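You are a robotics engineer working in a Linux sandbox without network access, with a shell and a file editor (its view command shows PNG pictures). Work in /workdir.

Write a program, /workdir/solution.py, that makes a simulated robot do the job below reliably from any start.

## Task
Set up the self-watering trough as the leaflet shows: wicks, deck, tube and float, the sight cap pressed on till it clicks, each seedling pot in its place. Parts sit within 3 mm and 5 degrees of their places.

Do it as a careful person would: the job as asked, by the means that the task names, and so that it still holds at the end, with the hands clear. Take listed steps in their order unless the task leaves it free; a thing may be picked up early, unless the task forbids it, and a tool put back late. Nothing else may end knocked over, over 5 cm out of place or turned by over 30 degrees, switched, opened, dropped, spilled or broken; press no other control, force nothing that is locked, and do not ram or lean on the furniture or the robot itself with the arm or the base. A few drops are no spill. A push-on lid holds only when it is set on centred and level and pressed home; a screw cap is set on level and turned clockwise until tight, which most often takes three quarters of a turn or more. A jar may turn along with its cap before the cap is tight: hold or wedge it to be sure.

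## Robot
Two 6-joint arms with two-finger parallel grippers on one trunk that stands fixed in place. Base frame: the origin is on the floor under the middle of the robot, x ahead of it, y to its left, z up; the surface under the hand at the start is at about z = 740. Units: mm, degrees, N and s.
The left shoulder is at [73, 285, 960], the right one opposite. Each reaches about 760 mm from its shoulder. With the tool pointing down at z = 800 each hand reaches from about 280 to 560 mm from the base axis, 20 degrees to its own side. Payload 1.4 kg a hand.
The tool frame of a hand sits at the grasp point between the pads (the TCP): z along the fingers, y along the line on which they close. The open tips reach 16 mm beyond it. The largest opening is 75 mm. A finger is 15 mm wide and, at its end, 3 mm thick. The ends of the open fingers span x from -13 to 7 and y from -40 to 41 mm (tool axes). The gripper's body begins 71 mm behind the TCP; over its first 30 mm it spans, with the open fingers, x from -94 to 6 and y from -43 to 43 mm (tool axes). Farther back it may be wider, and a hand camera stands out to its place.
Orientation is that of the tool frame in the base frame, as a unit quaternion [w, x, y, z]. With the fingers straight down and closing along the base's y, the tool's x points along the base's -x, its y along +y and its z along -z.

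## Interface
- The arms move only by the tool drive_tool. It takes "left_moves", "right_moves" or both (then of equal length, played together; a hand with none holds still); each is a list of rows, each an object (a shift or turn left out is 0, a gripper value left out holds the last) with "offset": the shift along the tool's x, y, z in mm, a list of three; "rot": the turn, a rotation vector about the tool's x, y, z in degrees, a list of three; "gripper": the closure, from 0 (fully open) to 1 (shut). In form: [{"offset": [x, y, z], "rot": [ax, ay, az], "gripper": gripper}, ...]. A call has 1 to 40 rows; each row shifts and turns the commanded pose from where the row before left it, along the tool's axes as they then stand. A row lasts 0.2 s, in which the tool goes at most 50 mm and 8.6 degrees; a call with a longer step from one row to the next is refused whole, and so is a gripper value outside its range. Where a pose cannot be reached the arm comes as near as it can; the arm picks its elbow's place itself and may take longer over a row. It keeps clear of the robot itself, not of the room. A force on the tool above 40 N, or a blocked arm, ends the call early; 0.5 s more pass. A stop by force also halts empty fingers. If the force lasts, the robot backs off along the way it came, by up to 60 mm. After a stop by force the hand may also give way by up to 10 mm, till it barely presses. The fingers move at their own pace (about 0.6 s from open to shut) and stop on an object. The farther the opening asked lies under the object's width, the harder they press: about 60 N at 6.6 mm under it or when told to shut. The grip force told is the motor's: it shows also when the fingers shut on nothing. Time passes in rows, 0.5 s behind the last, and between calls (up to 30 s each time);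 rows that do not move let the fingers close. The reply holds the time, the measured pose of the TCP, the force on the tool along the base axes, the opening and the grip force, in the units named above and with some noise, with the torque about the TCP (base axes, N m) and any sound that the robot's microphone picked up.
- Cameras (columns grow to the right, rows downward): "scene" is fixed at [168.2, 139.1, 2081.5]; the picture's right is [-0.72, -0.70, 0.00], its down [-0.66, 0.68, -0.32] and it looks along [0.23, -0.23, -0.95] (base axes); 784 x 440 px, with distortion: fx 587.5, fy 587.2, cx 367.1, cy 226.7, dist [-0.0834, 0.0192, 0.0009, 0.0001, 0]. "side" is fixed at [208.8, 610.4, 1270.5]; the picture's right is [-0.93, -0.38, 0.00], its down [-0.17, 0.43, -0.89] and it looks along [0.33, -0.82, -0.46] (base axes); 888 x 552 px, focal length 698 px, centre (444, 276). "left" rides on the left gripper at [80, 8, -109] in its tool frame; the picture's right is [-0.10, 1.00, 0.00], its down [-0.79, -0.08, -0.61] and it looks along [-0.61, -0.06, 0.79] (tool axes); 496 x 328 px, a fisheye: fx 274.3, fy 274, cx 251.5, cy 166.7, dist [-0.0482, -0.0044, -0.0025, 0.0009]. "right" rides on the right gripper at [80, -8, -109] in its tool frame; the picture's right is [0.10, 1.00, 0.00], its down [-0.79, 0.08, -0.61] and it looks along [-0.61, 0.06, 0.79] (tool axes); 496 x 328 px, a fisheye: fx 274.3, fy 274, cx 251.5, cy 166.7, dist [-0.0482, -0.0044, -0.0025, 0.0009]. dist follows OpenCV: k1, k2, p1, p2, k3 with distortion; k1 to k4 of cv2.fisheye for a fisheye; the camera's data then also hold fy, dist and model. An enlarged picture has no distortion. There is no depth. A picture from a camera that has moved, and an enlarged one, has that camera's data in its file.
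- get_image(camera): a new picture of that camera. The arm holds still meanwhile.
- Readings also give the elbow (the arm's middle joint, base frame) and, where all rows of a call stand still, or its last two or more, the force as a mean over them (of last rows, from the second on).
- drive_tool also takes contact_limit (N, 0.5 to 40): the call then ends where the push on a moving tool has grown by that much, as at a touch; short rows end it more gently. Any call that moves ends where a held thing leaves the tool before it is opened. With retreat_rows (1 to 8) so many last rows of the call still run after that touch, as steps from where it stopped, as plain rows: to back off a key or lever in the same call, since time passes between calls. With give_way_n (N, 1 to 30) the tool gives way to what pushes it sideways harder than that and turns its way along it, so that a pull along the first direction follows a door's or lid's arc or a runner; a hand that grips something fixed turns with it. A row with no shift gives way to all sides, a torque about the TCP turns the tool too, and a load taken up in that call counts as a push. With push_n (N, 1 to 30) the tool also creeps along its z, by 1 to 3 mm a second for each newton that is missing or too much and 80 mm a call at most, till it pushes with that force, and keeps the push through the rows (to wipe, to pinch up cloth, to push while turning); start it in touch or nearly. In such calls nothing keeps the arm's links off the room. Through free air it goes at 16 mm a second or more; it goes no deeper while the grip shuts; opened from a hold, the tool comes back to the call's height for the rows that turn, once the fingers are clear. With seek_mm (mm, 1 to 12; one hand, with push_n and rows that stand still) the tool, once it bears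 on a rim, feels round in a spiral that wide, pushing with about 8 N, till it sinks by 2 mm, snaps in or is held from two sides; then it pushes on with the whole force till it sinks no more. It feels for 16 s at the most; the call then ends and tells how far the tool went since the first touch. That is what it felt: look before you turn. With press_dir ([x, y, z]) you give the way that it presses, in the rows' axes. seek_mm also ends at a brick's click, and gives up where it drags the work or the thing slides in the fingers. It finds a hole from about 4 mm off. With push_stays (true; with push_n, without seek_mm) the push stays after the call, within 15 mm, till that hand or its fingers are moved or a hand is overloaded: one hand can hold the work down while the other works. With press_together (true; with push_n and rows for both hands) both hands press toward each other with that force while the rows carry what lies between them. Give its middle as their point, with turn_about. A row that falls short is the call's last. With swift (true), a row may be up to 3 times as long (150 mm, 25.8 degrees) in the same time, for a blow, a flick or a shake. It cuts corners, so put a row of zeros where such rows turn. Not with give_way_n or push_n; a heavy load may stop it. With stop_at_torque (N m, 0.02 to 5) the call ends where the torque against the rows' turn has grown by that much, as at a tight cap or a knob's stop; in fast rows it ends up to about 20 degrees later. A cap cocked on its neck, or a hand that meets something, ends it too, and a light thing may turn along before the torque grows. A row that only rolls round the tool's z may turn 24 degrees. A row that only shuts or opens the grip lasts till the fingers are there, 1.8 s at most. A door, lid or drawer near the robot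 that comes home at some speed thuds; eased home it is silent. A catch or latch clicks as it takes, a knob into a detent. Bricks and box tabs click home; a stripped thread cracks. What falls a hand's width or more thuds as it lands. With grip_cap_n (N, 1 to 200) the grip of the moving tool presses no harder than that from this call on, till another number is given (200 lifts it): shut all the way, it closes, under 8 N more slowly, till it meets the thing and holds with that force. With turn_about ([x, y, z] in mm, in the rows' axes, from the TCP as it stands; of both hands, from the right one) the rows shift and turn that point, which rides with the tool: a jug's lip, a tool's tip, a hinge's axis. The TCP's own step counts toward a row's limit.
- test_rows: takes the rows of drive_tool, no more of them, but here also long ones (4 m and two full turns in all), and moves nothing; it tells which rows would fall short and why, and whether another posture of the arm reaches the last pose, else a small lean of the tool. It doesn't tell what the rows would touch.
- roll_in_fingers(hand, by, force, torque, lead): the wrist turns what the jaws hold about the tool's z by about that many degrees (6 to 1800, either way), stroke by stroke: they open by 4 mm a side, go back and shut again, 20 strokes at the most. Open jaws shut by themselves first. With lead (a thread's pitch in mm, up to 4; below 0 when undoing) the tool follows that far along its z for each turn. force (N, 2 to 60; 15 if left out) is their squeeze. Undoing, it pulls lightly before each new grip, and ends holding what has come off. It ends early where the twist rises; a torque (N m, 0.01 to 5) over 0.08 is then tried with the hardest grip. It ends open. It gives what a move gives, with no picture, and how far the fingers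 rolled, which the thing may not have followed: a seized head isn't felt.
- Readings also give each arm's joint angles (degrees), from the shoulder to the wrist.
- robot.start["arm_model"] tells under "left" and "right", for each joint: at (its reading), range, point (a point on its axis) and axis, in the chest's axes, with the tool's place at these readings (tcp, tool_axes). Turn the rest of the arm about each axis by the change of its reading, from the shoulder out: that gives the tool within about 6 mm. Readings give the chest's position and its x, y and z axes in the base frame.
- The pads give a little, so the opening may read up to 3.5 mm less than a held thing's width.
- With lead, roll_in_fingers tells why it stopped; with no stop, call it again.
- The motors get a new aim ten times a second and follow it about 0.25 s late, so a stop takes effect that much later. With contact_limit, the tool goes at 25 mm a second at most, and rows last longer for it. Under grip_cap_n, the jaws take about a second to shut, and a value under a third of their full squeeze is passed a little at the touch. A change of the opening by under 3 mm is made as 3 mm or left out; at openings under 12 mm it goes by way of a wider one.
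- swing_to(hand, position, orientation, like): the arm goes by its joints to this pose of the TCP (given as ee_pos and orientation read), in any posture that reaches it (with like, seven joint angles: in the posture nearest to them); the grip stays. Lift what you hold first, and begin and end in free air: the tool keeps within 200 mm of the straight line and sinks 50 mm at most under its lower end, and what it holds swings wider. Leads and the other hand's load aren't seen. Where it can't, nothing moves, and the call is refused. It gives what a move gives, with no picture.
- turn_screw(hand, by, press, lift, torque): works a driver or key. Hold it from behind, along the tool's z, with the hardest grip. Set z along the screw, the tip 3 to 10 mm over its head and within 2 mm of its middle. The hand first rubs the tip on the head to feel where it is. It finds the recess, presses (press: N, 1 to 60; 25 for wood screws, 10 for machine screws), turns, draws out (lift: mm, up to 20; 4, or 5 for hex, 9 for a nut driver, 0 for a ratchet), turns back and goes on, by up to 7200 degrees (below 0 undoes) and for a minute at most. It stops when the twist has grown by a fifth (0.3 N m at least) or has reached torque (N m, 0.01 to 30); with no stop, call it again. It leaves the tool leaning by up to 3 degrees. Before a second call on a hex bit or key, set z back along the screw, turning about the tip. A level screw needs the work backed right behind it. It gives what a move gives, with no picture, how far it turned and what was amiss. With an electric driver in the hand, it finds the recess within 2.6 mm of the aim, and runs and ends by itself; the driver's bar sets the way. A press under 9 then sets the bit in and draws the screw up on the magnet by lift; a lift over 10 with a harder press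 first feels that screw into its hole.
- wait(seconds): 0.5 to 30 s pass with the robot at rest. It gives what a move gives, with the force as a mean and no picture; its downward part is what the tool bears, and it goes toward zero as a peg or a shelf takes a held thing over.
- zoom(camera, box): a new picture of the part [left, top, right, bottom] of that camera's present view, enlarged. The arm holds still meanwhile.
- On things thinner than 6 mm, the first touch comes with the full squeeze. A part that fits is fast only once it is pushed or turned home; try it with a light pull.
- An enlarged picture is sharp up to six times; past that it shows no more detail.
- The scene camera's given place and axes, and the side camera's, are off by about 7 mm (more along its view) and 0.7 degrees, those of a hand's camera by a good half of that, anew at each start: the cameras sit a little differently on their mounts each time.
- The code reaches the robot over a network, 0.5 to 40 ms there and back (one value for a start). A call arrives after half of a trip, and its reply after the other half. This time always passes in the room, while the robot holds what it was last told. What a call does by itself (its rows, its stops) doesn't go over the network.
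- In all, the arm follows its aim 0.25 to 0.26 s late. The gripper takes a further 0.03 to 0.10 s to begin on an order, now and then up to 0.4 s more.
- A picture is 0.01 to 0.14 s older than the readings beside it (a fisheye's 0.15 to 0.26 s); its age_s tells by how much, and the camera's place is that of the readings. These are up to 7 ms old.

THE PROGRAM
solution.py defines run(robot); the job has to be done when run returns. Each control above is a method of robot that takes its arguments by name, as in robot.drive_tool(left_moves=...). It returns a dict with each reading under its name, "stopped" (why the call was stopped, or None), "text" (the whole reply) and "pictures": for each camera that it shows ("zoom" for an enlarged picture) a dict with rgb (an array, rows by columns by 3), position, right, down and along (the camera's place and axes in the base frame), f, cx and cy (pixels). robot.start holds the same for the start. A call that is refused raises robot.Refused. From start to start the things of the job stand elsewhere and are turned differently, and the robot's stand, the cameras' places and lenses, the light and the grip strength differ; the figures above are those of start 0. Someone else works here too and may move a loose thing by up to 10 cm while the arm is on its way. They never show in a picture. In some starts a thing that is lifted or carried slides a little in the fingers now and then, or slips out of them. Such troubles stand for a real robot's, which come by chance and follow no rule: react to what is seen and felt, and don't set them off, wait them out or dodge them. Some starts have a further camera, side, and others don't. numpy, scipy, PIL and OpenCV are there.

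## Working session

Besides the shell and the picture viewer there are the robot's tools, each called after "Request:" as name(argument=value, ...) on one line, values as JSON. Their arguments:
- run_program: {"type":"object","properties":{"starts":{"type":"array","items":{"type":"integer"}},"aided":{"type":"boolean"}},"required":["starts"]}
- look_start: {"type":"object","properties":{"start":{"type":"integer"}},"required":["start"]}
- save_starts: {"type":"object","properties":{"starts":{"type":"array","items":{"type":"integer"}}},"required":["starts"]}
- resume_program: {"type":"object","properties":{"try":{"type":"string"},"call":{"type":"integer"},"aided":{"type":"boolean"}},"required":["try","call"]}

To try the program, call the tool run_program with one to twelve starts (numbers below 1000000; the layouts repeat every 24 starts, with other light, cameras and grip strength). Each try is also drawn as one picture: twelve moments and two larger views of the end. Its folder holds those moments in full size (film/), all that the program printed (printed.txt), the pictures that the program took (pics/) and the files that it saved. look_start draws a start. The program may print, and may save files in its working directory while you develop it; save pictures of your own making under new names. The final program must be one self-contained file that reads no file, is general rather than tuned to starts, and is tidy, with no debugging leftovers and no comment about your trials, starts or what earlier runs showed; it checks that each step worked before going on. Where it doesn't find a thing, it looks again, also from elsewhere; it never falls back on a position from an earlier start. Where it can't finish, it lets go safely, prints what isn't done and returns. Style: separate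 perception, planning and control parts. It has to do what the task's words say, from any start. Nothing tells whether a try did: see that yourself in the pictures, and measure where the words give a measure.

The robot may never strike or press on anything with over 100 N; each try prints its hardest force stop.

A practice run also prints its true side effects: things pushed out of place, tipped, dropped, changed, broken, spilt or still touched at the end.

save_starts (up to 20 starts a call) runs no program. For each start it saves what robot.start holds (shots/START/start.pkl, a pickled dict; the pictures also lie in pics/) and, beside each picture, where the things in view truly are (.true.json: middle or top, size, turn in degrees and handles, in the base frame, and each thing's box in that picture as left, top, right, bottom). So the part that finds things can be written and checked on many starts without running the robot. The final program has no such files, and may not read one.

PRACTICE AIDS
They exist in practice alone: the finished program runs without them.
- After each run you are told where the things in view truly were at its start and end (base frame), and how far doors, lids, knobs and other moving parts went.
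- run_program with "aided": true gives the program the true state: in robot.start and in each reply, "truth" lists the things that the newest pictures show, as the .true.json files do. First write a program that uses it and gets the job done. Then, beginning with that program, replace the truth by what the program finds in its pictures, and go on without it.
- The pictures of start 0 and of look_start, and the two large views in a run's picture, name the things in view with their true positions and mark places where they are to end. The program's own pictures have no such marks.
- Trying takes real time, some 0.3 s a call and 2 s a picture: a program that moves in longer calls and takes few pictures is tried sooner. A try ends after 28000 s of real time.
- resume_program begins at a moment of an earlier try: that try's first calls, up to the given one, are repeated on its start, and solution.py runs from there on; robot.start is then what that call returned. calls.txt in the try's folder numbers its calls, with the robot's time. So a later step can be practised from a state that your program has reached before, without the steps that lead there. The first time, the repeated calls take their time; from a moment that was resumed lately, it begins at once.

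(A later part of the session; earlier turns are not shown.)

View /workdir/v/a.png

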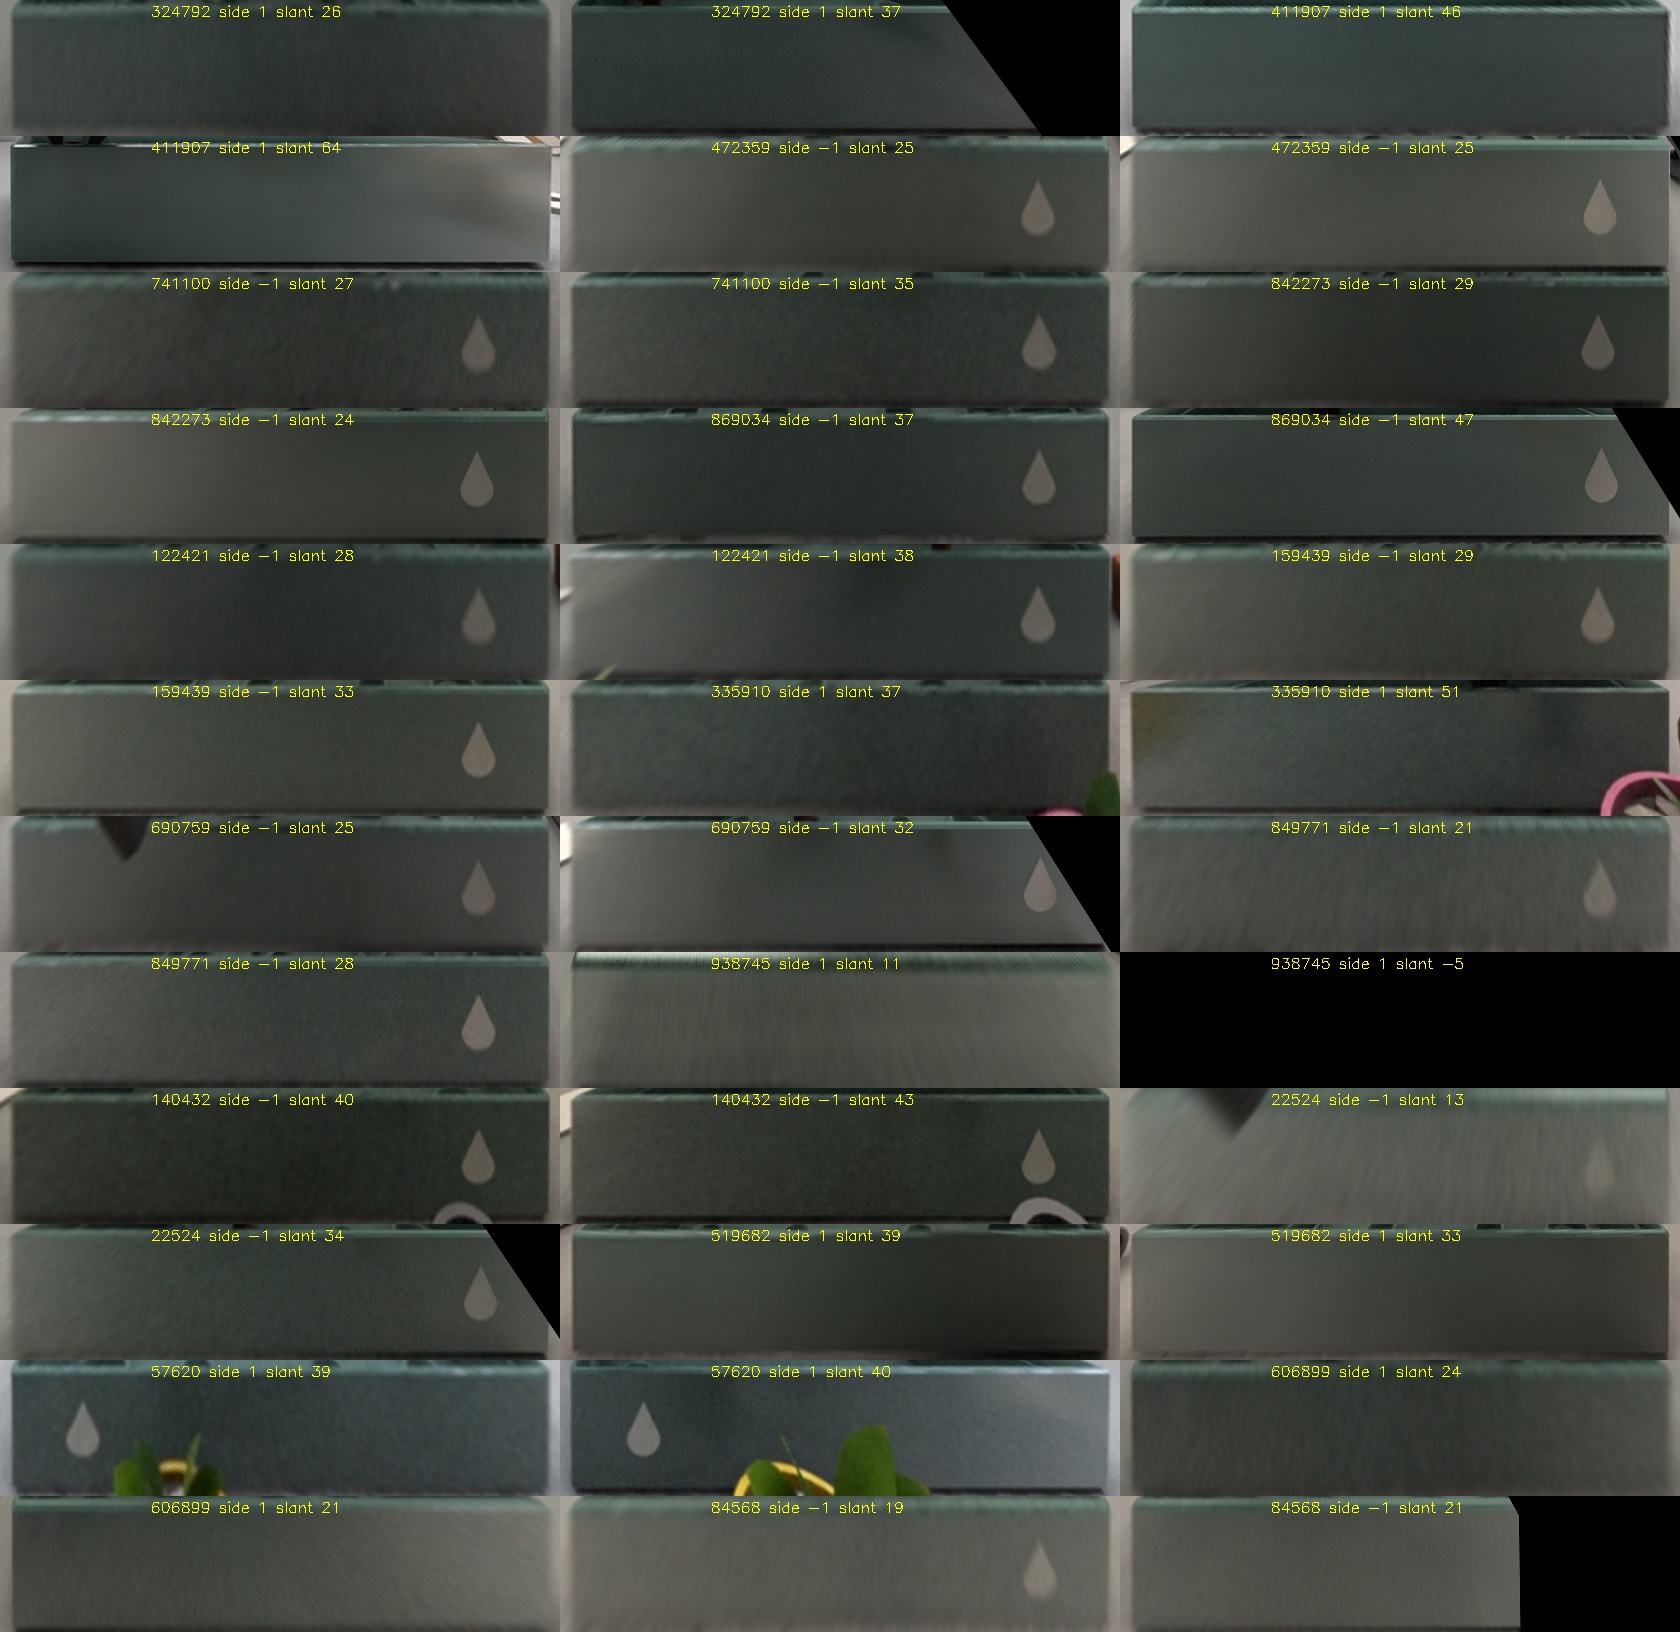

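```bash
cd /workdir; sed -n '/^class View/,/^class Shape/p' src/c_edges.py | head -90; grep -n "def turned_about" -A4 src/a_geometry.py; grep -n "def rest" -A8 src/d_belief.py src/e_survey.py; grep -n "def hides" -A14 src/*.py; ls runs | awk -F_ '$1>=30' | wc -l; cat dev/lib.py | head -20
```

```text
class View:
    """An enlarged (pinhole) picture and the pose of its camera as the robot tells it."""

    def __init__(self, picture):
        self.rgb = np.asarray(picture["rgb"])
        self.f, self.centre = picture["f"], np.array([picture["cx"], picture["cy"]]) - 0.5
        self.told = camera_pose(picture)
        self.size = np.array(self.rgb.shape[1::-1])
        self.log = np.log(self.rgb.astype(np.float32) + 20)
        self._slopes = {}

    def project(self, X):
        return self.centre + self.f * X[..., :2] / np.maximum(X[..., 2:], 1.0)

    def holds(self, pixels, border=3):
        return ((pixels >= border) & (pixels <= self.size - 1 - border)).all(-1)

    def slopes(self, blur):
        """Gradients of the log colours, scaled so that a step gives its height."""
        if blur not in self._slopes:
            soft = cv2.GaussianBlur(self.log, (0, 0), blur)
            gain = np.sqrt(2 * np.pi * (blur ** 2 + 0.8)) / 8
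            self._slopes[blur] = [cv2.Sobel(soft, -1, dx, 1 - dx, scale=gain) for dx in (1, 0)]
        return self._slopes[blur]

    def response(self, pixels, normals, cues, blur):
        """The strength of the expected edge at the pixels; the last axes run over the edge samples."""
        at = np.ascontiguousarray(pixels, np.float32).reshape(-1, len(normals), 2)
        gx, gy = (cv2.remap(g, at, None, cv2.INTER_LINEAR) for g in self.slopes(blur))
        n, cues = normals.astype(np.float32), cues.astype(np.float32)
        across = gx * n[:, :1] + gy * n[:, 1:]
        along = gy * n[:, :1] - gx * n[:, 1:]
        signed = np.einsum("mnc,nc->mn", across, cues) - 0.6 * np.abs(np.einsum("mnc,nc->mn", along, cues))
        free = ~cues.any(1)
        if free.any():
            power = [np.sqrt(np.einsum("mnc,mnc->mn", g[:, free], g[:, free]) / 3) for g in (across, along)]
            signed[:, free] = power[0] - 0.8 * power[1]
        return signed


def camera_pose(picture):
    """The camera's frame: x to the picture's right, y down, z along the view."""
    axes = np.array([picture[k] for k in ("right", "down", "along")], float).T
    return frame(Rotation.from_matrix(axes).as_matrix(), picture["position"])


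class Samples:
    """The visible edge samples of a shape at the pose T (in the camera's frame)."""

    def __init__(self, view, shape, T, screens):
        eye = inv(T)[:3, 3]
        rows = shape.edges_from(eye)
        X = apply(T, rows[:, :3])
        keep = (X[:, 2] > 20) & view.holds(view.project(X))
        keep[keep] = ~shape.hides(rows[keep, :3], eye, -0.25)
        unscreened = keep.sum()
        for other, pose, grow in screens:
            back = inv(pose)
            keep[keep] = ~other.hides(apply(back, X[keep]), back[:3, 3], grow)
        self.seen = keep.sum() / max(unscreened, 1)
        rows, X = rows[keep], X[keep]
        pixels = view.project(X)
        tangent = view.project(X + 0.1 * rows[:, 3:6] @ T[:3, :3].T) - pixels
        normals = unit(tangent[:, ::-1] * (1, -1))
        inside = ((view.project(X + 0.1 * unit(rows[:, 6:9]) @ T[:3, :3].T) - pixels) * normals).sum(1)
        scale = 0.1 * view.f / X[:, 2]
        clear = (np.abs(inside) > 0.12 * scale) & (np.linalg.norm(tangent, axis=1) > 0.1 * scale)
        self.points, self.cues, self.pixels = rows[clear, :3], rows[clear, 9:], pixels[clear]
        self.normals = (normals * np.sign(inside)[:, None])[clear]
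        X = X[clear]
        self.scale = view.f / X[:, 2]
        moves = [np.broadcast_to(a, X.shape) for a in T[:3, :3].T]
        moves += [np.cross(a, X - T[:3, 3]) for a in T[:3, :3].T]
        moves = np.stack(moves, -1)
        self.jacobian = (moves[:, :2] - (X[:, :2] / X[:, 2:])[:, :, None] * moves[:, 2:]) * self.scale[:, None, None]

    def __len__(self):
        return len(self.points)


class Fit:
    """A shape's pose in a picture: the twist from `pose` that the edges ask for is inv(info) @ pull."""

    def __init__(self, pose, info, pull, samples, found, score):
        self.pose, self.info, self.pull = pose, info, pull
        self.count, self.seen = len(samples), samples.seen      # edge samples, and the share that nothing screens
        self.found, self.score = found, score                   # the share that lies on edges, and how well

    @property
    def support(self):
100:def turned_about(T, z, angle):
101-    """The pose T turned about the upright through the point `z` of its own axis."""
102-    pivot = frame(None, apply(T, z * UP))
103-    return pivot @ frame(about(2, angle)) @ inv(pivot) @ T
104-
src/e_survey.py:62:def resting_poses(kind, lying):
src/e_survey.py-63-    """The ways that a part can rest on the table over the origin."""
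src/e_survey.py-64-    if not kind.round:
src/e_survey.py-65-        turns = {LEAFLET: (224, 320), BLOCK: (0, 180)}.get(kind, (0, 360))
src/e_survey.py-66-        return frame(about(2, np.arange(*turns, 4)), TABLE * UP)
src/e_survey.py-67-    if not lying:
src/e_survey.py-68-        return frame(None, TABLE * UP)[None]
src/e_survey.py-69-    turns = about(2, np.arange(0, 180 if kind.reversible else 360, 6)) @ about(1, 90)
src/e_survey.py-70-    return frame(turns, (TABLE + kind.radius) * UP - turns[..., 2] * kind.height / 2)
--
src/e_survey.py:271:    def rest(self, pose, shift, turn):
src/e_survey.py-272-        """Sets the part down on the table, to within `shift` mm and `turn` degrees."""
src/e_survey.py-273-        lean = 2.0 if self.kind is FLOAT or pose[2, 2] < 0.7 else 0.25
src/e_survey.py-274-        self.put(None, pose, level_variances(pose, (shift, shift, 0.4 + lean / 2), (lean, lean, turn)))
src/e_survey.py-275-        self.state, self.concealed = "loose", False
src/e_survey.py-276-
src/e_survey.py-277-    def lose(self):
src/e_survey.py-278-        """Keeps the last known pose only as a place to begin the search."""
src/e_survey.py-279-        if self.sighted:
src/a_geometry.py:314:    def hides(self, points, eye, grow):
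src/a_geometry.py-315-        """Which of the points the shape hides from the eye (both in the shape's frame)."""
src/a_geometry.py-316-        step = eye - points
src/a_geometry.py-317-        s = np.clip(((self.centre - points) * step).sum(1) / (step * step).sum(1), 0, 1)
src/a_geometry.py-318-        near = np.linalg.norm(points + s[:, None] * step - self.centre, axis=1) < self.radius + max(grow, 0)
src/a_geometry.py-319-        hidden = np.zeros(len(points), bool)
src/a_geometry.py-320-        for planes, holes in self.solids:
src/a_geometry.py-321-            k = np.flatnonzero(near & ~hidden)
src/a_geometry.py-322-            if not len(k):
src/a_geometry.py-323-                break
src/a_geometry.py-324-            a, b = ray_span(planes, points[k], step[k], grow)
src/a_geometry.py-325-            a, b = np.maximum(a, 0), np.minimum(b, 1)
src/a_geometry.py-326-            hit = a < b
src/a_geometry.py-327-            for hole in holes:
src/a_geometry.py-328-                c, d = ray_span(hole, points[k], step[k], -grow)
127
import glob,os,sys,pickle,json
_src=''.join(open(f).read() for f in sorted(glob.glob('/workdir/src/*.py')))
open('/tmp/whole.py','w').write(_src)
exec(compile(_src,'/tmp/whole.py','exec'))
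np.set_printoptions(precision=2,suppress=True,linewidth=200)
def draw(view,items,scale=1,screens=(),gain=1.0):
    im=np.clip(view.rgb[:,:,::-1]*float(gain),0,255).astype(np.uint8)
    im=cv2.resize(im,None,fx=scale,fy=scale,interpolation=cv2.INTER_CUBIC)
    for shape,T,col in items:
        s=Samples(view,shape,T,screens)
        for p in s.pixels: cv2.circle(im,tuple(np.round(((p+0.5)*scale-0.5)*16).astype(int)),12,col,-1,cv2.LINE_AA,4)
    return im
def grid(ims,n,out='/workdir/v/a.png'):
    h=max(i.shape[0] for i in ims); w=max(i.shape[1] for i in ims)
    ims=[cv2.copyMakeBorder(i,0,h-i.shape[0],0,w-i.shape[1],0) for i in ims]
    while len(ims)%n: ims.append(np.zeros((h,w,3),np.uint8))
    cv2.imwrite(out,np.vstack([np.hstack(ims[i:i+n]) for i in range(0,len(ims),n)]))
def q2R(q): return Rotation.from_quat([q[1],q[2],q[3],q[0]]).as_matrix()
def adj(T):
    R,t=T[:3,:3],T[:3,3]; K=np.array([[0,-t[2],t[1]],[t[2],0,-t[0]],[-t[1],t[0],0]])
```

```bash
cd /workdir/dev; cat > t63.py <<'E'
from vm import *
def mark(view,T,screens):
    x, z = np.mgrid[-16:17:2, -12:23:2].reshape(2, -1)
    X = apply(T, np.c_[99+x, np.full(len(x),-39.1), 25.5+z])
    slant = unit(X.mean(0)) @ T[:3,1]
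    keep = view.holds(view.project(X)) & (X[:,2]>20)
    for other,pose,grow in screens:
        back=inv(pose); keep &= ~other.hides(apply(back,X),back[:3,3],grow)
    if keep.mean()<0.8 or slant<0.1: return None
    drop = np.hypot(x, np.minimum(z,0)) + 0.43*np.maximum(z,0) < 8
    b=cv2.remap(view.log.mean(2), view.project(X).astype(np.float32)[None],None,cv2.INTER_LINEAR)[0]
    A=np.c_[drop,np.ones(len(x)),x,z][keep]
    c=np.linalg.lstsq(A,b[keep],rcond=None)[0]
    return slant,keep.mean(),c[0],np.std(b[keep]-A@c)
out=[]
for r in sorted(os.listdir('../runs')):
    if r[:3]<'036' or r[:3] in('053','054','055','057'): continue
    try: M=meas(r)
    except Exception: continue
    ms=[m for m in M if m['kind']=='trough' and m['fit'] is not None]
    for k,m in enumerate(ms[:4]):
        try: v=getview(r,m['call'])
        except Exception: continue
        T=m['fit']; e=inv(T)[1,3]<0
        if not e: T=T@frame(about(2,180))
        if '57620' in r: e=not e
        res=mark(v,T,scr(m)); out.append((r,k,m['call'],e,res))
pickle.dump(out,open('../cache/marks.pkl','wb'))
for e in (True,False):
    L=[o for o in out if o[3]==e]; print(e,len(L),'none',sum(o[4] is None for o in L),'first none',sum(o[4] is None for o in L if o[1]==0))
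    L=sorted([o for o in L if o[4]],key=lambda o:o[4][2]*(1 if e else -1))
    for o in L[:22]: print('  ',o[:3],np.round(o[4],3).tolist())
    print('  by resid'); 
    for o in sorted(L,key=lambda o:-o[4][3])[:8]: print('  ',o[:3],np.round(o[4],3).tolist())
    print('  median',np.median([o[4] for o in L],0).round(3).tolist())
E
time python3 t63.py
```

```text
True 190 none 54 first none 0
   ('043_start974324', 3, 33) [0.72, 0.892, -0.036, 0.092]
   ('045_start315238', 2, 33) [0.249, 0.99, -0.024, 0.021]
   ('037_start836084', 3, 33) [0.674, 0.931, -0.007, 0.075]
   ('041_start905134', 0, 17) [0.22, 1.0, 0.019, 0.011]
   ('041_start905134', 1, 32) [0.287, 1.0, 0.044, 0.021]
   ('045_start315238', 0, 17) [0.26, 1.0, 0.06, 0.016]
   ('043_start220668', 0, 17) [0.243, 1.0, 0.092, 0.028]
   ('058_start22524', 0, 17) [0.218, 1.0, 0.096, 0.027]
   ('045_start341317', 3, 38) [0.161, 1.0, 0.113, 0.081]
   ('045_start341317', 2, 35) [0.148, 1.0, 0.129, 0.068]
   ('037_start566316', 0, 18) [0.29, 1.0, 0.136, 0.034]
   ('056_start690759', 1, 29) [0.356, 1.0, 0.175, 0.037]
   ('043_start220668', 1, 28) [0.346, 1.0, 0.176, 0.042]
   ('044_start5187', 0, 22) [0.343, 1.0, 0.178, 0.04]
   ('045_start457434', 1, 33) [0.396, 1.0, 0.186, 0.048]
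   ('036_start63', 2, 36) [0.382, 1.0, 0.188, 0.038]
   ('040_start249099', 0, 17) [0.341, 1.0, 0.193, 0.041]
   ('058_start84568', 0, 17) [0.313, 1.0, 0.196, 0.039]
   ('045_start263272', 0, 18) [0.317, 1.0, 0.202, 0.038]
   ('058_start22524', 1, 28) [0.361, 1.0, 0.207, 0.046]
   ('041_start857658', 1, 31) [0.401, 1.0, 0.215, 0.054]
   ('036_start63', 3, 40) [0.432, 0.99, 0.223, 0.044]
  by resid
   ('052_start883364', 1, 19) [0.823, 1.0, 0.455, 0.176]
   ('043_start974324', 1, 20) [0.911, 0.905, 0.401, 0.168]
   ('052_start883364', 3, 35) [0.748, 0.892, 0.423, 0.134]
   ('058_start57620', 1, 20) [0.915, 0.98, 0.508, 0.133]
   ('058_start57620', 3, 38) [0.798, 1.0, 0.471, 0.13]
   ('037_start836084', 0, 17) [0.591, 0.99, 0.366, 0.13]
   ('043_start974324', 0, 17) [0.62, 1.0, 0.382, 0.128]
   ('044_start10760', 0, 18) [0.705, 1.0, 0.462, 0.127]
  median [0.476, 1.0, 0.364, 0.068]
False 110 none 18 first none 2
   ('044_start702054', 2, 31) [0.347, 1.0, 0.033, 0.038]
   ('056_start938745', 1, 19) [0.729, 1.0, 0.029, 0.057]
   ('037_start734766', 2, 36) [0.366, 1.0, 0.023, 0.032]
   ('037_start734766', 1, 34) [0.328, 1.0, 0.019, 0.035]
   ('056_start335910', 2, 41) [0.469, 1.0, 0.019, 0.032]
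   ('036_start57', 1, 19) [0.741, 1.0, 0.019, 0.05]
   ('044_start702054', 1, 29) [0.316, 1.0, 0.015, 0.03]
   ('042_start343281', 1, 19) [0.738, 1.0, 0.01, 0.048]
   ('036_start59', 2, 29) [0.434, 1.0, 0.009, 0.024]
   ('058_start519682', 3, 35) [0.44, 1.0, 0.009, 0.009]
   ('042_start343281', 2, 28) [0.413, 1.0, 0.009, 0.022]
   ('040_start394104', 3, 34) [0.652, 1.0, 0.008, 0.023]
   ('042_start614947', 2, 36) [0.82, 1.0, 0.008, 0.012]
   ('044_start702054', 0, 18) [0.523, 1.0, 0.007, 0.019]
   ('058_start606899', 2, 30) [0.364, 1.0, 0.007, 0.023]
   ('056_start938745', 3, 36) [0.442, 1.0, 0.007, 0.028]
   ('050_start324792', 1, 30) [0.447, 1.0, 0.006, 0.018]
   ('041_start394583', 1, 38) [0.377, 1.0, 0.006, 0.008]
   ('042_start614947', 3, 39) [0.83, 1.0, 0.005, 0.013]
   ('040_start394104', 2, 31) [0.593, 1.0, 0.005, 0.024]
   ('056_start335910', 1, 39) [0.411, 1.0, 0.005, 0.019]
   ('043_start614947', 2, 33) [0.836, 1.0, 0.004, 0.013]
  by resid
   ('040_start394104', 1, 19) [0.877, 1.0, -0.273, 0.234]
   ('056_start938745', 1, 19) [0.729, 1.0, 0.029, 0.057]
   ('036_start57', 1, 19) [0.741, 1.0, 0.019, 0.05]
   ('042_start343281', 1, 19) [0.738, 1.0, 0.01, 0.048]
   ('044_start702054', 2, 31) [0.347, 1.0, 0.033, 0.038]
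   ('042_start644363', 3, 36) [0.594, 1.0, -0.018, 0.038]
   ('036_start57', 3, 31) [0.604, 1.0, -0.015, 0.037]
   ('058_start606899', 3, 33) [0.519, 1.0, 0.003, 0.035]
  median [0.517, 1.0, -0.001, 0.018]
real	0m5.520s
user	0m4.764s
sys	0m0.354s
```

```bash
cd /workdir/dev; tail -12 ../src/c_edges.py; cat > e_tmp.py <<'E'
from ed import *
sub('b_parts.py', '''PLATE = 4.0 ''', '''MARK = np.array([99.0, -39.1, 25.5])     # the pale drop on one of the trough's long walls
PLATE = 4.0 ''')
sub('c_edges.py', '''    return bool(plausible and changed.support > 1.06 * kept.support)
''', '''    return bool(plausible and changed.support > 1.06 * kept.support)


def mark_shows(view, T, screens):
    """Whether the picture has the drop mark where a trough at T would bear it; None if it doesn't tell."""
    x, z = np.mgrid[-16:17:2, -12:23:2].reshape(2, -1)
    X = apply(T, MARK + np.c_[x, 0 * x, z])
    keep = view.holds(view.project(X))
    for other, pose, grow in screens:
        keep &= ~other.hides(apply(inv(pose), X), inv(pose)[:3, 3], grow)
    if keep.mean() < 0.8 or angle_between(X.mean(0), T[:3, 1]) > 69:
        return None
    drop = np.hypot(x, np.minimum(z, 0)) + 0.43 * np.maximum(z, 0) < 8
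    shades = cv2.remap(view.log.mean(2), view.project(X[None, keep]).astype(np.float32), None, cv2.INTER_LINEAR)[0]
    A = np.c_[drop, x, z, np.ones(len(x))][keep]
    weights = np.linalg.lstsq(A, shades, rcond=None)[0]
    contrast, scatter = weights[0], np.std(shades - A @ weights)
    if contrast > max(0.13, 2 * scatter):
        return True
    return False if contrast < 0.05 and scatter < 0.045 else None
''')
sub('e_teyes.py', '''    def search(self, hand, thing, point''', '''    def check_mark(self, hand, view):
        """Turns the trough's estimate round if the mark on its near wall, or the lack of it, contradicts it."""
        trough, eye = self.bench.trough, hand.camera.pose
        turned, expected = TROUGH.lookalikes(trough.pose)[0], (inv(trough.pose) @ eye)[1, 3] < 0
        shows = mark_shows(view, inv(eye) @ (trough.pose if expected else turned), self.screens(hand, trough))
        if shows is not None and shows != expected:
            trough.rest(turned, 6, 3)
            self.measure(hand, view, trough)

    def search(self, hand, thing, point''')
sub('i_handle.py', '''        view, seen = eyes.picture(hand, [thing], 80), {}
''', '''        view, seen = eyes.picture(hand, [thing], 80), {}
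        ends_unsure = bench.either_way(thing) and not thing.sighted
''')
sub('i_handle.py', '''            if t is thing and bench.either_way(thing) and not thing.sighted:
''', '''            if t is thing and ends_unsure:
''')
sub('i_handle.py', '''        if seen[thing]:
            thing.sighted = hand.registered = True
''', '''        if seen[thing]:
            if ends_unsure and thing is bench.trough:
                eyes.check_mark(hand, view)
            thing.sighted = hand.registered = True
''')
E
python3 e_tmp.py; cd ..; python3 dev/build.py; python3 dev/lint.py; cd dev; cat > t64.py <<'E'
from vm import *
import collections
C=collections.Counter()
for r in sorted(os.listdir('../runs')):
    if r[:3]<'030' or r[:3] in('053','054','055','057'): continue
    try: M=meas(r)
    except Exception: continue
    ms=[m for m in M if m['kind']=='trough' and m['fit'] is not None]
    for k,m in enumerate(ms[:6]):
        try: v=getview(r,m['call'])
        except Exception: continue
        T=m['fit']; e=bool(inv(T)[1,3]<0)
        if not e: T=T@frame(about(2,180))
        if '57620' in r: e=not e
        res=mark_shows(v,T,scr(m)); C[(k==0,e,res)]+=1
        if res is not None and res!=e: print('WRONG',r,k,m['call'],e,res)
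for k in sorted(C,key=str): print('first,truth,verdict',k,C[k])
E
python3 t64.py; cd ..; python3 dev/build.py dev/log.py
```

```text
def fits_better_flipped(view, shape, T, flip, covariance, screens):
    """Whether a shape that is expected at T clearly fits better at T @ flip; the flip is a half turn."""
    fits = [fit_shape(view, shape, T @ F, adjoint(inv(F)) @ covariance @ adjoint(inv(F)).T, screens)
            for F in (np.eye(4), flip)]
    if not all(fits):
        return False
    T = fits[0].pose if fits[0].support > fits[1].support else fits[1].pose @ flip
    kept, changed = (fit_shape(view, shape, pose, variances(1, 0.5), screens) for pose in (T, T @ flip))
    plausible = kept and changed and changed.found > 0.6 and changed.score > kept.score - 0.03
    return bool(plausible and changed.support > 1.06 * kept.support)


2604 lines; longest 120 triple blanks 0
first,truth,verdict (False, False, False) 117
first,truth,verdict (False, False, None) 57
first,truth,verdict (False, True, None) 158
first,truth,verdict (False, True, True) 143
first,truth,verdict (True, False, False) 26
first,truth,verdict (True, False, None) 8
first,truth,verdict (True, True, None) 20
first,truth,verdict (True, True, True) 42
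```

Request:
run_program(starts=[57620,782239,64444,565561,683151,187837])

```text
start 57620: the program ran to its end; ended at 567 s after 382 calls; force stops 0; side effects: none; picture: runs/059_start57620/film.png
truly, at the start (base frame, mm): watering trough middle [664.0, -156.0, 771.0], turned -90.0 degrees; clay wick middle [594.0, -330.0, 758.0], turned -98.0 degrees; clay wick middle [557.0, -286.0, 758.0], turned -83.0 degrees; clay wick middle [396.0, -383.0, 758.0], turned 105.0 degrees; pot deck middle [516.0, 127.0, 754.0], turned 120.0 degrees; level tube middle [399.0, -340.0, 775.0], turned 23.0 degrees; level float middle [459.0, -228.0, 789.0], turned -84.0 degrees; pink seedling pot middle [539.0, -118.0, 787.0], turned 166.0 degrees; yellow seedling pot middle [574.0, -208.0, 787.0], turned -84.0 degrees; blue seedling pot middle [473.0, -416.0, 787.0], turned 105.0 degrees; sight cap middle [365.0, -165.0, 755.0], turned 104.0 degrees; parts block middle [454.0, -185.0, 748.0], turned -84.0 degrees; address label middle [563.0, 340.0, 815.0], turned -90.0 degrees; filter screen middle [538.0, -615.0, 757.0], turned -90.0 degrees
truly, at the end (base frame, mm): watering trough middle [664.0, -156.0, 771.0], turned -90.0 degrees; clay wick middle [664.0, -116.0, 766.0], turned -79.0 degrees; clay wick middle [663.0, -195.0, 766.0], turned -82.0 degrees; clay wick middle [664.0, -58.0, 766.0], turned 78.0 degrees; pot deck middle [663.0, -155.0, 804.0], turned -90.0 degrees; level tube middle [664.0, -254.0, 783.0], turned 24.0 degrees; level float middle [664.0, -254.0, 792.0], turned -90.0 degrees; pink seedling pot middle [663.0, -56.0, 812.0], turned 156.0 degrees; yellow seedling pot middle [664.0, -114.0, 812.0], turned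 -55.0 degrees; blue seedling pot middle [662.0, -194.0, 812.0], turned 135.0 degrees; sight cap middle [664.0, -254.0, 835.0], turned 177.0 degrees; plant carton back bottom flap middle [432.0, 570.0, 751.0], turned to 0.0 degrees (shut 90.0, open 0.0); plant carton right bottom flap middle [436.0, 535.0, 744.0], turned to -0.0 degrees (shut 90.0, open 0.0)
truly, parts that move: plant carton back bottom flap turns from 90 (shut) to 0 (open) degrees: 0 at the start, 0 to 0 on the way, 0 at the end; plant carton right bottom flap turns from 90 (shut) to 0 (open) degrees: -0 at the start, -0 to -0 on the way, -0 at the end; plant carton right wall turns from 90 (shut) to 0 (open) degrees: 2 at the start, 2 to 2 on the way, 2 at the end
The trough is set up.

start 782239: the program ran to its end; ended at 474 s after 330 calls; force stops 0; side effects: none; picture: runs/059_start782239/film.png
truly, at the start (base frame, mm): watering trough middle [620.0, -133.0, 771.0], turned -96.0 degrees; clay wick middle [467.0, 6.0, 758.0], turned 174.0 degrees; clay wick middle [360.0, -171.0, 758.0], turned -123.0 degrees; clay wick middle [487.0, -177.0, 758.0], turned 102.0 degrees; pot deck middle [512.0, 136.0, 754.0], turned 3.0 degrees; level tube middle [473.0, -236.0, 775.0], turned 149.0 degrees; level float middle [408.0, -163.0, 789.0], turned -90.0 degrees; pink seedling pot middle [387.0, -337.0, 787.0], turned 141.0 degrees; yellow seedling pot middle [717.0, -419.0, 787.0], turned -102.0 degrees; blue seedling pot middle [489.0, -403.0, 787.0], turned -117.0 degrees; sight cap middle [484.0, -72.0, 755.0], turned 2.0 degrees; parts block middle [408.0, -120.0, 748.0], turned -90.0 degrees
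truly, at the end (base frame, mm): watering trough middle [620.0, -133.0, 771.0], turned -96.0 degrees; clay wick middle [616.0, -172.0, 766.0], turned 134.0 degrees; clay wick middle [624.0, -93.0, 766.0], turned -147.0 degrees; clay wick middle [629.0, -35.0, 766.0], turned 102.0 degrees; pot deck middle [619.0, -133.0, 804.0], turned -95.0 degrees; level tube middle [611.0, -230.0, 783.0], turned 150.0 degrees; level float middle [611.0, -230.0, 792.0], turned -100.0 degrees; pink seedling pot middle [628.0, -34.0, 812.0], turned -178.0 degrees; yellow seedling pot middle [624.0, -94.0, 812.0], turned -35.0 degrees; blue seedling pot middle [616.0, -172.0, 812.0], turned -47.0 degrees; sight cap middle [611.0, -230.0, 835.0], turned -155.0 degrees; plant carton back bottom flap middle [382.0, 620.0, 751.0], turned to 0.0 degrees (shut 90.0, open 0.0); plant carton right bottom flap middle [386.0, 585.0, 744.0], turned to -0.0 degrees (shut 90.0, open 0.0); valve wheel middle [398.0, -615.0, 753.0], turned -90.0 degrees; pressure gauge middle [408.0, -700.0, 755.0], turned -65.0 degrees
truly, parts that move: plant carton back bottom flap turns from 90 (shut) to 0 (open) degrees: 0 at the start, 0 to 0 on the way, 0 at the end; plant carton right bottom flap turns from 90 (shut) to 0 (open) degrees: -0 at the start, -0 to -0 on the way, -0 at the end
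The trough is set up.

start 64444: the program ran to its end; ended at 533 s after 329 calls; force stops 0; side effects: none; picture: runs/059_start64444/film.png
truly, at the start (base frame, mm): watering trough middle [538.0, -90.0, 771.0], turned -90.0 degrees; clay wick middle [470.0, -32.0, 758.0], turned 152.0 degrees; clay wick middle [575.0, 74.0, 758.0], turned -13.0 degrees; clay wick middle [344.0, -336.0, 758.0], turned 16.0 degrees; pot deck middle [415.0, 194.0, 754.0], turned 172.0 degrees; level tube middle [624.0, -288.0, 775.0], turned -42.0 degrees; level float middle [358.0, -113.0, 789.0], turned -90.0 degrees; pink seedling pot middle [357.0, -394.0, 787.0], turned -71.0 degrees; yellow seedling pot middle [291.0, -188.0, 787.0], turned -94.0 degrees; blue seedling pot middle [412.0, -233.0, 787.0], turned 100.0 degrees; sight cap middle [439.0, -117.0, 755.0], turned 116.0 degrees; parts block middle [358.0, -70.0, 748.0], turned -90.0 degrees; filter screen middle [438.0, -515.0, 757.0], turned -90.0 degrees; valve wheel middle [348.0, -565.0, 753.0], turned -90.0 degrees; filter bowl middle [533.0, -530.0, 767.0], turned -90.0 degrees
truly, at the end (base frame, mm): watering trough middle [538.0, -90.0, 771.0], turned -90.0 degrees; clay wick middle [538.0, -130.0, 766.0], turned 152.0 degrees; clay wick middle [538.0, 8.0, 766.0], turned 56.0 degrees; clay wick middle [538.0, -49.0, 766.0], turned 55.0 degrees; pot deck middle [538.0, -91.0, 804.0], turned -90.0 degrees; level tube middle [539.0, -188.0, 783.0], turned -31.0 degrees; level float middle [538.0, -189.0, 792.0], turned -111.0 degrees; pink seedling pot middle [538.0, 6.0, 812.0], turned -31.0 degrees; yellow seedling pot middle [538.0, -51.0, 812.0], turned -74.0 degrees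; blue seedling pot middle [539.0, -130.0, 812.0], turned 157.0 degrees; sight cap middle [539.0, -188.0, 835.0], turned -176.0 degrees; plant carton right bottom flap middle [336.0, 635.0, 744.0], turned to -0.0 degrees (shut 90.0, open 0.0); plant carton back bottom flap middle [332.0, 670.0, 751.0], turned to 0.0 degrees (shut 90.0, open 0.0); valve wheel middle [348.0, -565.0, 753.0], turned -90.0 degrees; pressure gauge middle [358.0, -650.0, 755.0], turned -65.0 degrees; address label middle [463.0, 440.0, 815.0], turned -90.0 degrees
truly, parts that move: plant carton right bottom flap turns from 90 (shut) to 0 (open) degrees: -0 at the start, -0 to -0 on the way, -0 at the end; plant carton back bottom flap turns from 90 (shut) to 0 (open) degrees: 0 at the start, 0 to 0 on the way, 0 at the end
Trouble: the blue pot isn't where it was
The trough is set up.

start 565561: the program ran to its end; ended at 462 s after 306 calls; force stops 0; side effects: none; picture: runs/059_start565561/film.png
truly, at the start (base frame, mm): watering trough middle [538.0, -190.0, 771.0], turned -90.0 degrees; clay wick middle [537.0, -9.0, 758.0], turned -128.0 degrees; clay wick middle [602.0, -278.0, 758.0], turned 133.0 degrees; clay wick middle [322.0, -328.0, 758.0], turned -99.0 degrees; pot deck middle [451.0, 154.0, 754.0], turned 141.0 degrees; level tube middle [403.0, -372.0, 775.0], turned -137.0 degrees; level float middle [348.0, -138.0, 789.0], turned -90.0 degrees; pink seedling pot middle [613.0, -514.0, 787.0], turned -39.0 degrees; yellow seedling pot middle [473.0, -401.0, 787.0], turned 55.0 degrees; blue seedling pot middle [579.0, -421.0, 787.0], turned -3.0 degrees; sight cap middle [301.0, -433.0, 755.0], turned -17.0 degrees; parts block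 middle [348.0, -95.0, 748.0], turned -90.0 degrees; valve wheel middle [348.0, -665.0, 753.0], turned -90.0 degrees; filter screen middle [438.0, -615.0, 757.0], turned -90.0 degrees; pressure gauge middle [358.0, -750.0, 755.0], turned -65.0 degrees; filter bowl middle [533.0, -630.0, 767.0], turned -90.0 degrees
truly, at the end (base frame, mm): watering trough middle [538.0, -190.0, 771.0], turned -90.0 degrees; clay wick middle [538.0, -230.0, 766.0], turned -141.0 degrees; clay wick middle [538.0, -150.0, 766.0], turned -58.0 degrees; pot deck middle [537.0, -189.0, 804.0], turned -90.0 degrees; level tube middle [538.0, -288.0, 783.0], turned -128.0 degrees; level float middle [538.0, -288.0, 792.0], turned -120.0 degrees; pink seedling pot middle [537.0, -92.0, 812.0], turned -59.0 degrees; yellow seedling pot middle [537.0, -149.0, 812.0], turned 125.0 degrees; blue seedling pot middle [537.0, -228.0, 812.0], turned -52.0 degrees; sight cap middle [538.0, -288.0, 835.0], turned 179.0 degrees; plant carton back bottom flap middle [332.0, 570.0, 751.0], turned to 0.0 degrees (shut 90.0, open 0.0); plant carton right bottom flap middle [336.0, 535.0, 744.0], turned to -0.0 degrees (shut 90.0, open 0.0); valve wheel middle [348.0, -665.0, 753.0], turned -90.0 degrees; plant carton front bottom flap middle [332.0, 720.0, 742.0], turned to 0.0 degrees (shut 90.0, open 0.0); plant carton left bottom flap middle [336.0, 755.0, 748.0], turned to 0.0 degrees (shut 90.0, open 0.0); pressure gauge middle [358.0, -750.0, 755.0], turned -65.0 degrees
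truly, parts that move: plant carton back bottom flap turns from 90 (shut) to 0 (open) degrees: 0 at the start, 0 to 0 on the way, 0 at the end; plant carton right bottom flap turns from 90 (shut) to 0 (open) degrees: -0 at the start, -0 to -0 on the way, -0 at the end; plant carton front bottom flap turns from 90 (shut) to 0 (open) degrees: 0 at the start, 0 to 0 on the way, 0 at the end; plant carton left bottom flap turns from 90 (shut) to 0 (open) degrees: 0 at the start, 0 to 0 on the way, 0 at the end; plant carton right wall turns from 90 (shut) to 0 (open) degrees: 2 at the start, 2 to 2 on the way, 2 at the end
The trough is set up.

start 683151: the program ran to its end; ended at 633 s after 400 calls; force stops 0; side effects: none; picture: runs/059_start683151/film.png
truly, at the start (base frame, mm): watering trough middle [574.0, -131.0, 771.0], turned -95.0 degrees; clay wick middle [489.0, -196.0, 758.0], turned -80.0 degrees; clay wick middle [350.0, -158.0, 758.0], turned -115.0 degrees; clay wick middle [492.0, -10.0, 758.0], turned -89.0 degrees; pot deck middle [482.0, 161.0, 754.0], turned 156.0 degrees; level tube middle [448.0, -330.0, 775.0], turned -167.0 degrees; level float middle [408.0, -113.0, 789.0], turned -90.0 degrees; pink seedling pot middle [362.0, -277.0, 787.0], turned 146.0 degrees; yellow seedling pot middle [480.0, -66.0, 787.0], turned 87.0 degrees; blue seedling pot middle [462.0, -449.0, 787.0], turned -115.0 degrees; sight cap middle [561.0, -322.0, 755.0], turned -67.0 degrees; parts block middle [408.0, -70.0, 748.0], turned -90.0 degrees
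truly, at the end (base frame, mm): watering trough middle [574.0, -131.0, 771.0], turned -95.0 degrees; clay wick middle [577.0, -91.0, 766.0], turned -70.0 degrees; clay wick middle [570.0, -170.0, 766.0], turned -130.0 degrees; clay wick middle [583.0, -33.0, 766.0], turned -62.0 degrees; pot deck middle [573.0, -131.0, 804.0], turned -95.0 degrees; level tube middle [566.0, -228.0, 783.0], turned -148.0 degrees; level float middle [565.0, -228.0, 792.0], turned -111.0 degrees; pink seedling pot middle [582.0, -34.0, 812.0], turned 155.0 degrees; yellow seedling pot middle [578.0, -90.0, 812.0], turned 117.0 degrees; blue seedling pot middle [571.0, -171.0, 812.0], turned -50.0 degrees; sight cap middle [566.0, -228.0, 835.0], turned -96.0 degrees; valve wheel middle [398.0, -565.0, 753.0], turned -90.0 degrees; pressure gauge middle [408.0, -650.0, 755.0], turned -65.0 degrees; plant carton right bottom flap middle [386.0, 635.0, 744.0], turned to -0.0 degrees (shut 90.0, open 0.0); plant carton back bottom flap middle [382.0, 670.0, 751.0], turned to 0.0 degrees (shut 90.0, open 0.0)
truly, parts that move: plant carton back bottom flap turns from 90 (shut) to 0 (open) degrees: 0 at the start, 0 to 0 on the way, 0 at the end; plant carton right bottom flap turns from 90 (shut) to 0 (open) degrees: -0 at the start, -0 to -0 on the way, -0 at the end; plant carton right wall turns from 90 (shut) to 0 (open) degrees: 2 at the start, 2 to 2 on the way, 2 at the end
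Trouble: the wick doesn't go in
Trouble: the sight cap isn't where it was
The trough is set up.

start 187837: the program ran to its end; ended at 568 s after 372 calls; force stops 0; side effects: none; picture: runs/059_start187837/film.png
truly, at the start (base frame, mm): watering trough middle [559.0, -11.0, 771.0], turned -119.0 degrees; clay wick middle [378.0, -293.0, 758.0], turned 162.0 degrees; clay wick middle [535.0, -247.0, 758.0], turned 92.0 degrees; clay wick middle [375.0, -242.0, 758.0], turned 57.0 degrees; pot deck middle [510.0, 262.0, 754.0], turned -177.0 degrees; level tube middle [377.0, -411.0, 775.0], turned 167.0 degrees; level float middle [396.0, -121.0, 789.0], turned -98.0 degrees; pink seedling pot middle [604.0, -385.0, 787.0], turned -92.0 degrees; yellow seedling pot middle [646.0, -238.0, 787.0], turned -94.0 degrees; blue seedling pot middle [443.0, -290.0, 787.0], turned 160.0 degrees; sight cap middle [407.0, 123.0, 755.0], turned -113.0 degrees; valve wheel middle [398.0, -515.0, 753.0], turned -90.0 degrees; pressure gauge middle [408.0, -600.0, 755.0], turned -65.0 degrees; filter screen middle [488.0, -465.0, 757.0], turned -90.0 degrees; parts block middle [402.0, -79.0, 748.0], turned -98.0 degrees; filter bowl middle [583.0, -480.0, 767.0], turned -90.0 degrees
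truly, at the end (base frame, mm): watering trough middle [559.0, -11.0, 771.0], turned -119.0 degrees; clay wick middle [578.0, 24.0, 766.0], turned -139.0 degrees; clay wick middle [605.0, 75.0, 766.0], turned 131.0 degrees; clay wick middle [540.0, -47.0, 766.0], turned 87.0 degrees; pot deck middle [558.0, -12.0, 804.0], turned -118.0 degrees; level tube middle [512.0, -98.0, 783.0], turned -154.0 degrees; level float middle [512.0, -98.0, 792.0], turned -108.0 degrees; pink seedling pot middle [603.0, 75.0, 812.0], turned -72.0 degrees; yellow seedling pot middle [576.0, 23.0, 812.0], turned -63.0 degrees; blue seedling pot middle [538.0, -47.0, 812.0], turned -161.0 degrees; sight cap middle [512.0, -98.0, 835.0], turned 125.0 degrees; valve wheel middle [398.0, -515.0, 753.0], turned -90.0 degrees; pressure gauge middle [408.0, -600.0, 755.0], turned -65.0 degrees; plant carton right bottom flap middle [386.0, 685.0, 744.0], turned to -0.0 degrees (shut 90.0, open 0.0); plant carton back bottom flap middle [382.0, 720.0, 751.0], turned to 0.0 degrees (shut 90.0, open 0.0)
truly, parts that move: plant carton right bottom flap turns from 90 (shut) to 0 (open) degrees: -0 at the start, -0 to -0 on the way, -0 at the end; plant carton back bottom flap turns from 90 (shut) to 0 (open) degrees: 0 at the start, 0 to 0 on the way, 0 at the end; plant carton right wall turns from 90 (shut) to 0 (open) degrees: 2 at the start, 2 to 2 on the way, 2 at the end; plant carton right top flap turns from 90 (shut) to 0 (open) degrees: -0 at the start, -0 to -0 on the way, -0 at the end
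Trouble: the deck isn't where it was
The trough is set up.
```

```bash
cd /workdir; python3 dev/t61.py runs/059_*
```

```text
runs/059_start187837 
 tube  az 20 tilt 15 at [512. -97. 879.] 
      load -0.3  -0.11 -3.   -> rel [-1.14 -0.6  30.34] off 1.34 lean 0.6
 sight cap  az -41 tilt 64 at [509. -91. 877.] 
      load -0.24  0.2  -3.   -> rel [-2.27  0.64  0.31] off 2.36 lean 0.2
runs/059_start565561 
 tube  az -0 tilt 22 at [ 537. -290.  880.] 
      load -0.31  0.   -3.   -> rel [-1.58  0.22 32.53] off 1.65 lean 0.2
 sight cap  az 0 tilt 60 at [ 530. -287.  880.] 
      load -0.31 -0.   -3.   -> rel [-1.73 -0.05  1.21] off 1.73 lean 0.6
runs/059_start57620 
 tube  az 0 tilt 39 at [ 657. -257.  873.] 
      load -0.31 -0.   -3.   -> rel [-2.57  0.73 34.28] off 2.58 lean 0.7
 sight cap  az 1 tilt 55 at [ 656. -255.  881.] 
      load -0.31 -0.01 -3.   -> rel [-2.74 -0.06  0.44] off 2.74 lean 0.8
runs/059_start64444 
 tube  az 10 tilt 36 at [ 535. -190.  884.] 
      load  0.31  0.05 -3.   -> rel [-2.3  -1.41 31.87] off 2.66 lean 1.0
 sight cap  az -10 tilt 65 at [ 529. -187.  876.] 
      load -0.31  0.05 -3.   -> rel [-2.26  0.2   0.11] off 2.26 lean 0.5
runs/059_start683151 
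 tube  az 10 tilt 14 at [ 566. -229.  870.] 
      load -0.31 -0.05 -3.   -> rel [-1.69 -1.04 30.7 ] off 1.96 lean 0.5
 sight cap  az 10 tilt 65 at [ 557. -231.  877.] 
      load -0.31 -0.05 -3.   -> rel [-0.7   0.14  0.71] off 0.71 lean 0.4
runs/059_start782239 
 tube  az 10 tilt 29 at [ 614. -232.  880.] 
      load -0.31 -0.05 -3.   -> rel [-1.7  -1.06 33.9 ] off 2.04 lean 0.2
 sight cap  az 11 tilt 55 at [ 608. -230.  881.] 
      load -0.31 -0.06 -3.   -> rel [-1.98 -0.3   0.27] off 2.00 lean 0.6
```

```bash
cd /workdir; python3 dev/build.py; python3 dev/lint.py; cp solution.py cache/solution_060.py; rm -rf cache/src_060; cp -r src cache/src_060; grep -n "open(\|pickle\|truth\|import " solution.py; head -22 solution.py; ls runs | tail -3
```

```text
2604 lines; longest 120 triple blanks 0
6:import copy
7:import functools
8:import itertools
9:import re
11:import cv2
12:import numpy as np
13:from scipy import ndimage
14:from scipy.spatial import ConvexHull
15:from scipy.spatial.transform import Rotation
2075:    def open(self, gap):
2236:            hand.open(gap)
2275:        hand.open(min(hand.gap + 2 * site.play + 1, FULL_GAP))
2492:                hand.open(gap)
"""Sets up the self-watering trough: wicks, deck, tube, float, sight cap and seedling pots.

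Units are mm, N and s; angles are in degrees where they are named, in radians inside twists.
The file has five parts: geometry and part models, perception, planning, control, and the job.
"""
import copy
import functools
import itertools
import re

import cv2
import numpy as np
from scipy import ndimage
from scipy.spatial import ConvexHull
from scipy.spatial.transform import Rotation

# ======================================================================================
# Geometry
# ======================================================================================

UP = np.array([0.0, 0.0, 1.0])
DEG = np.pi / 180
059_start64444
059_start683151
059_start782239
```

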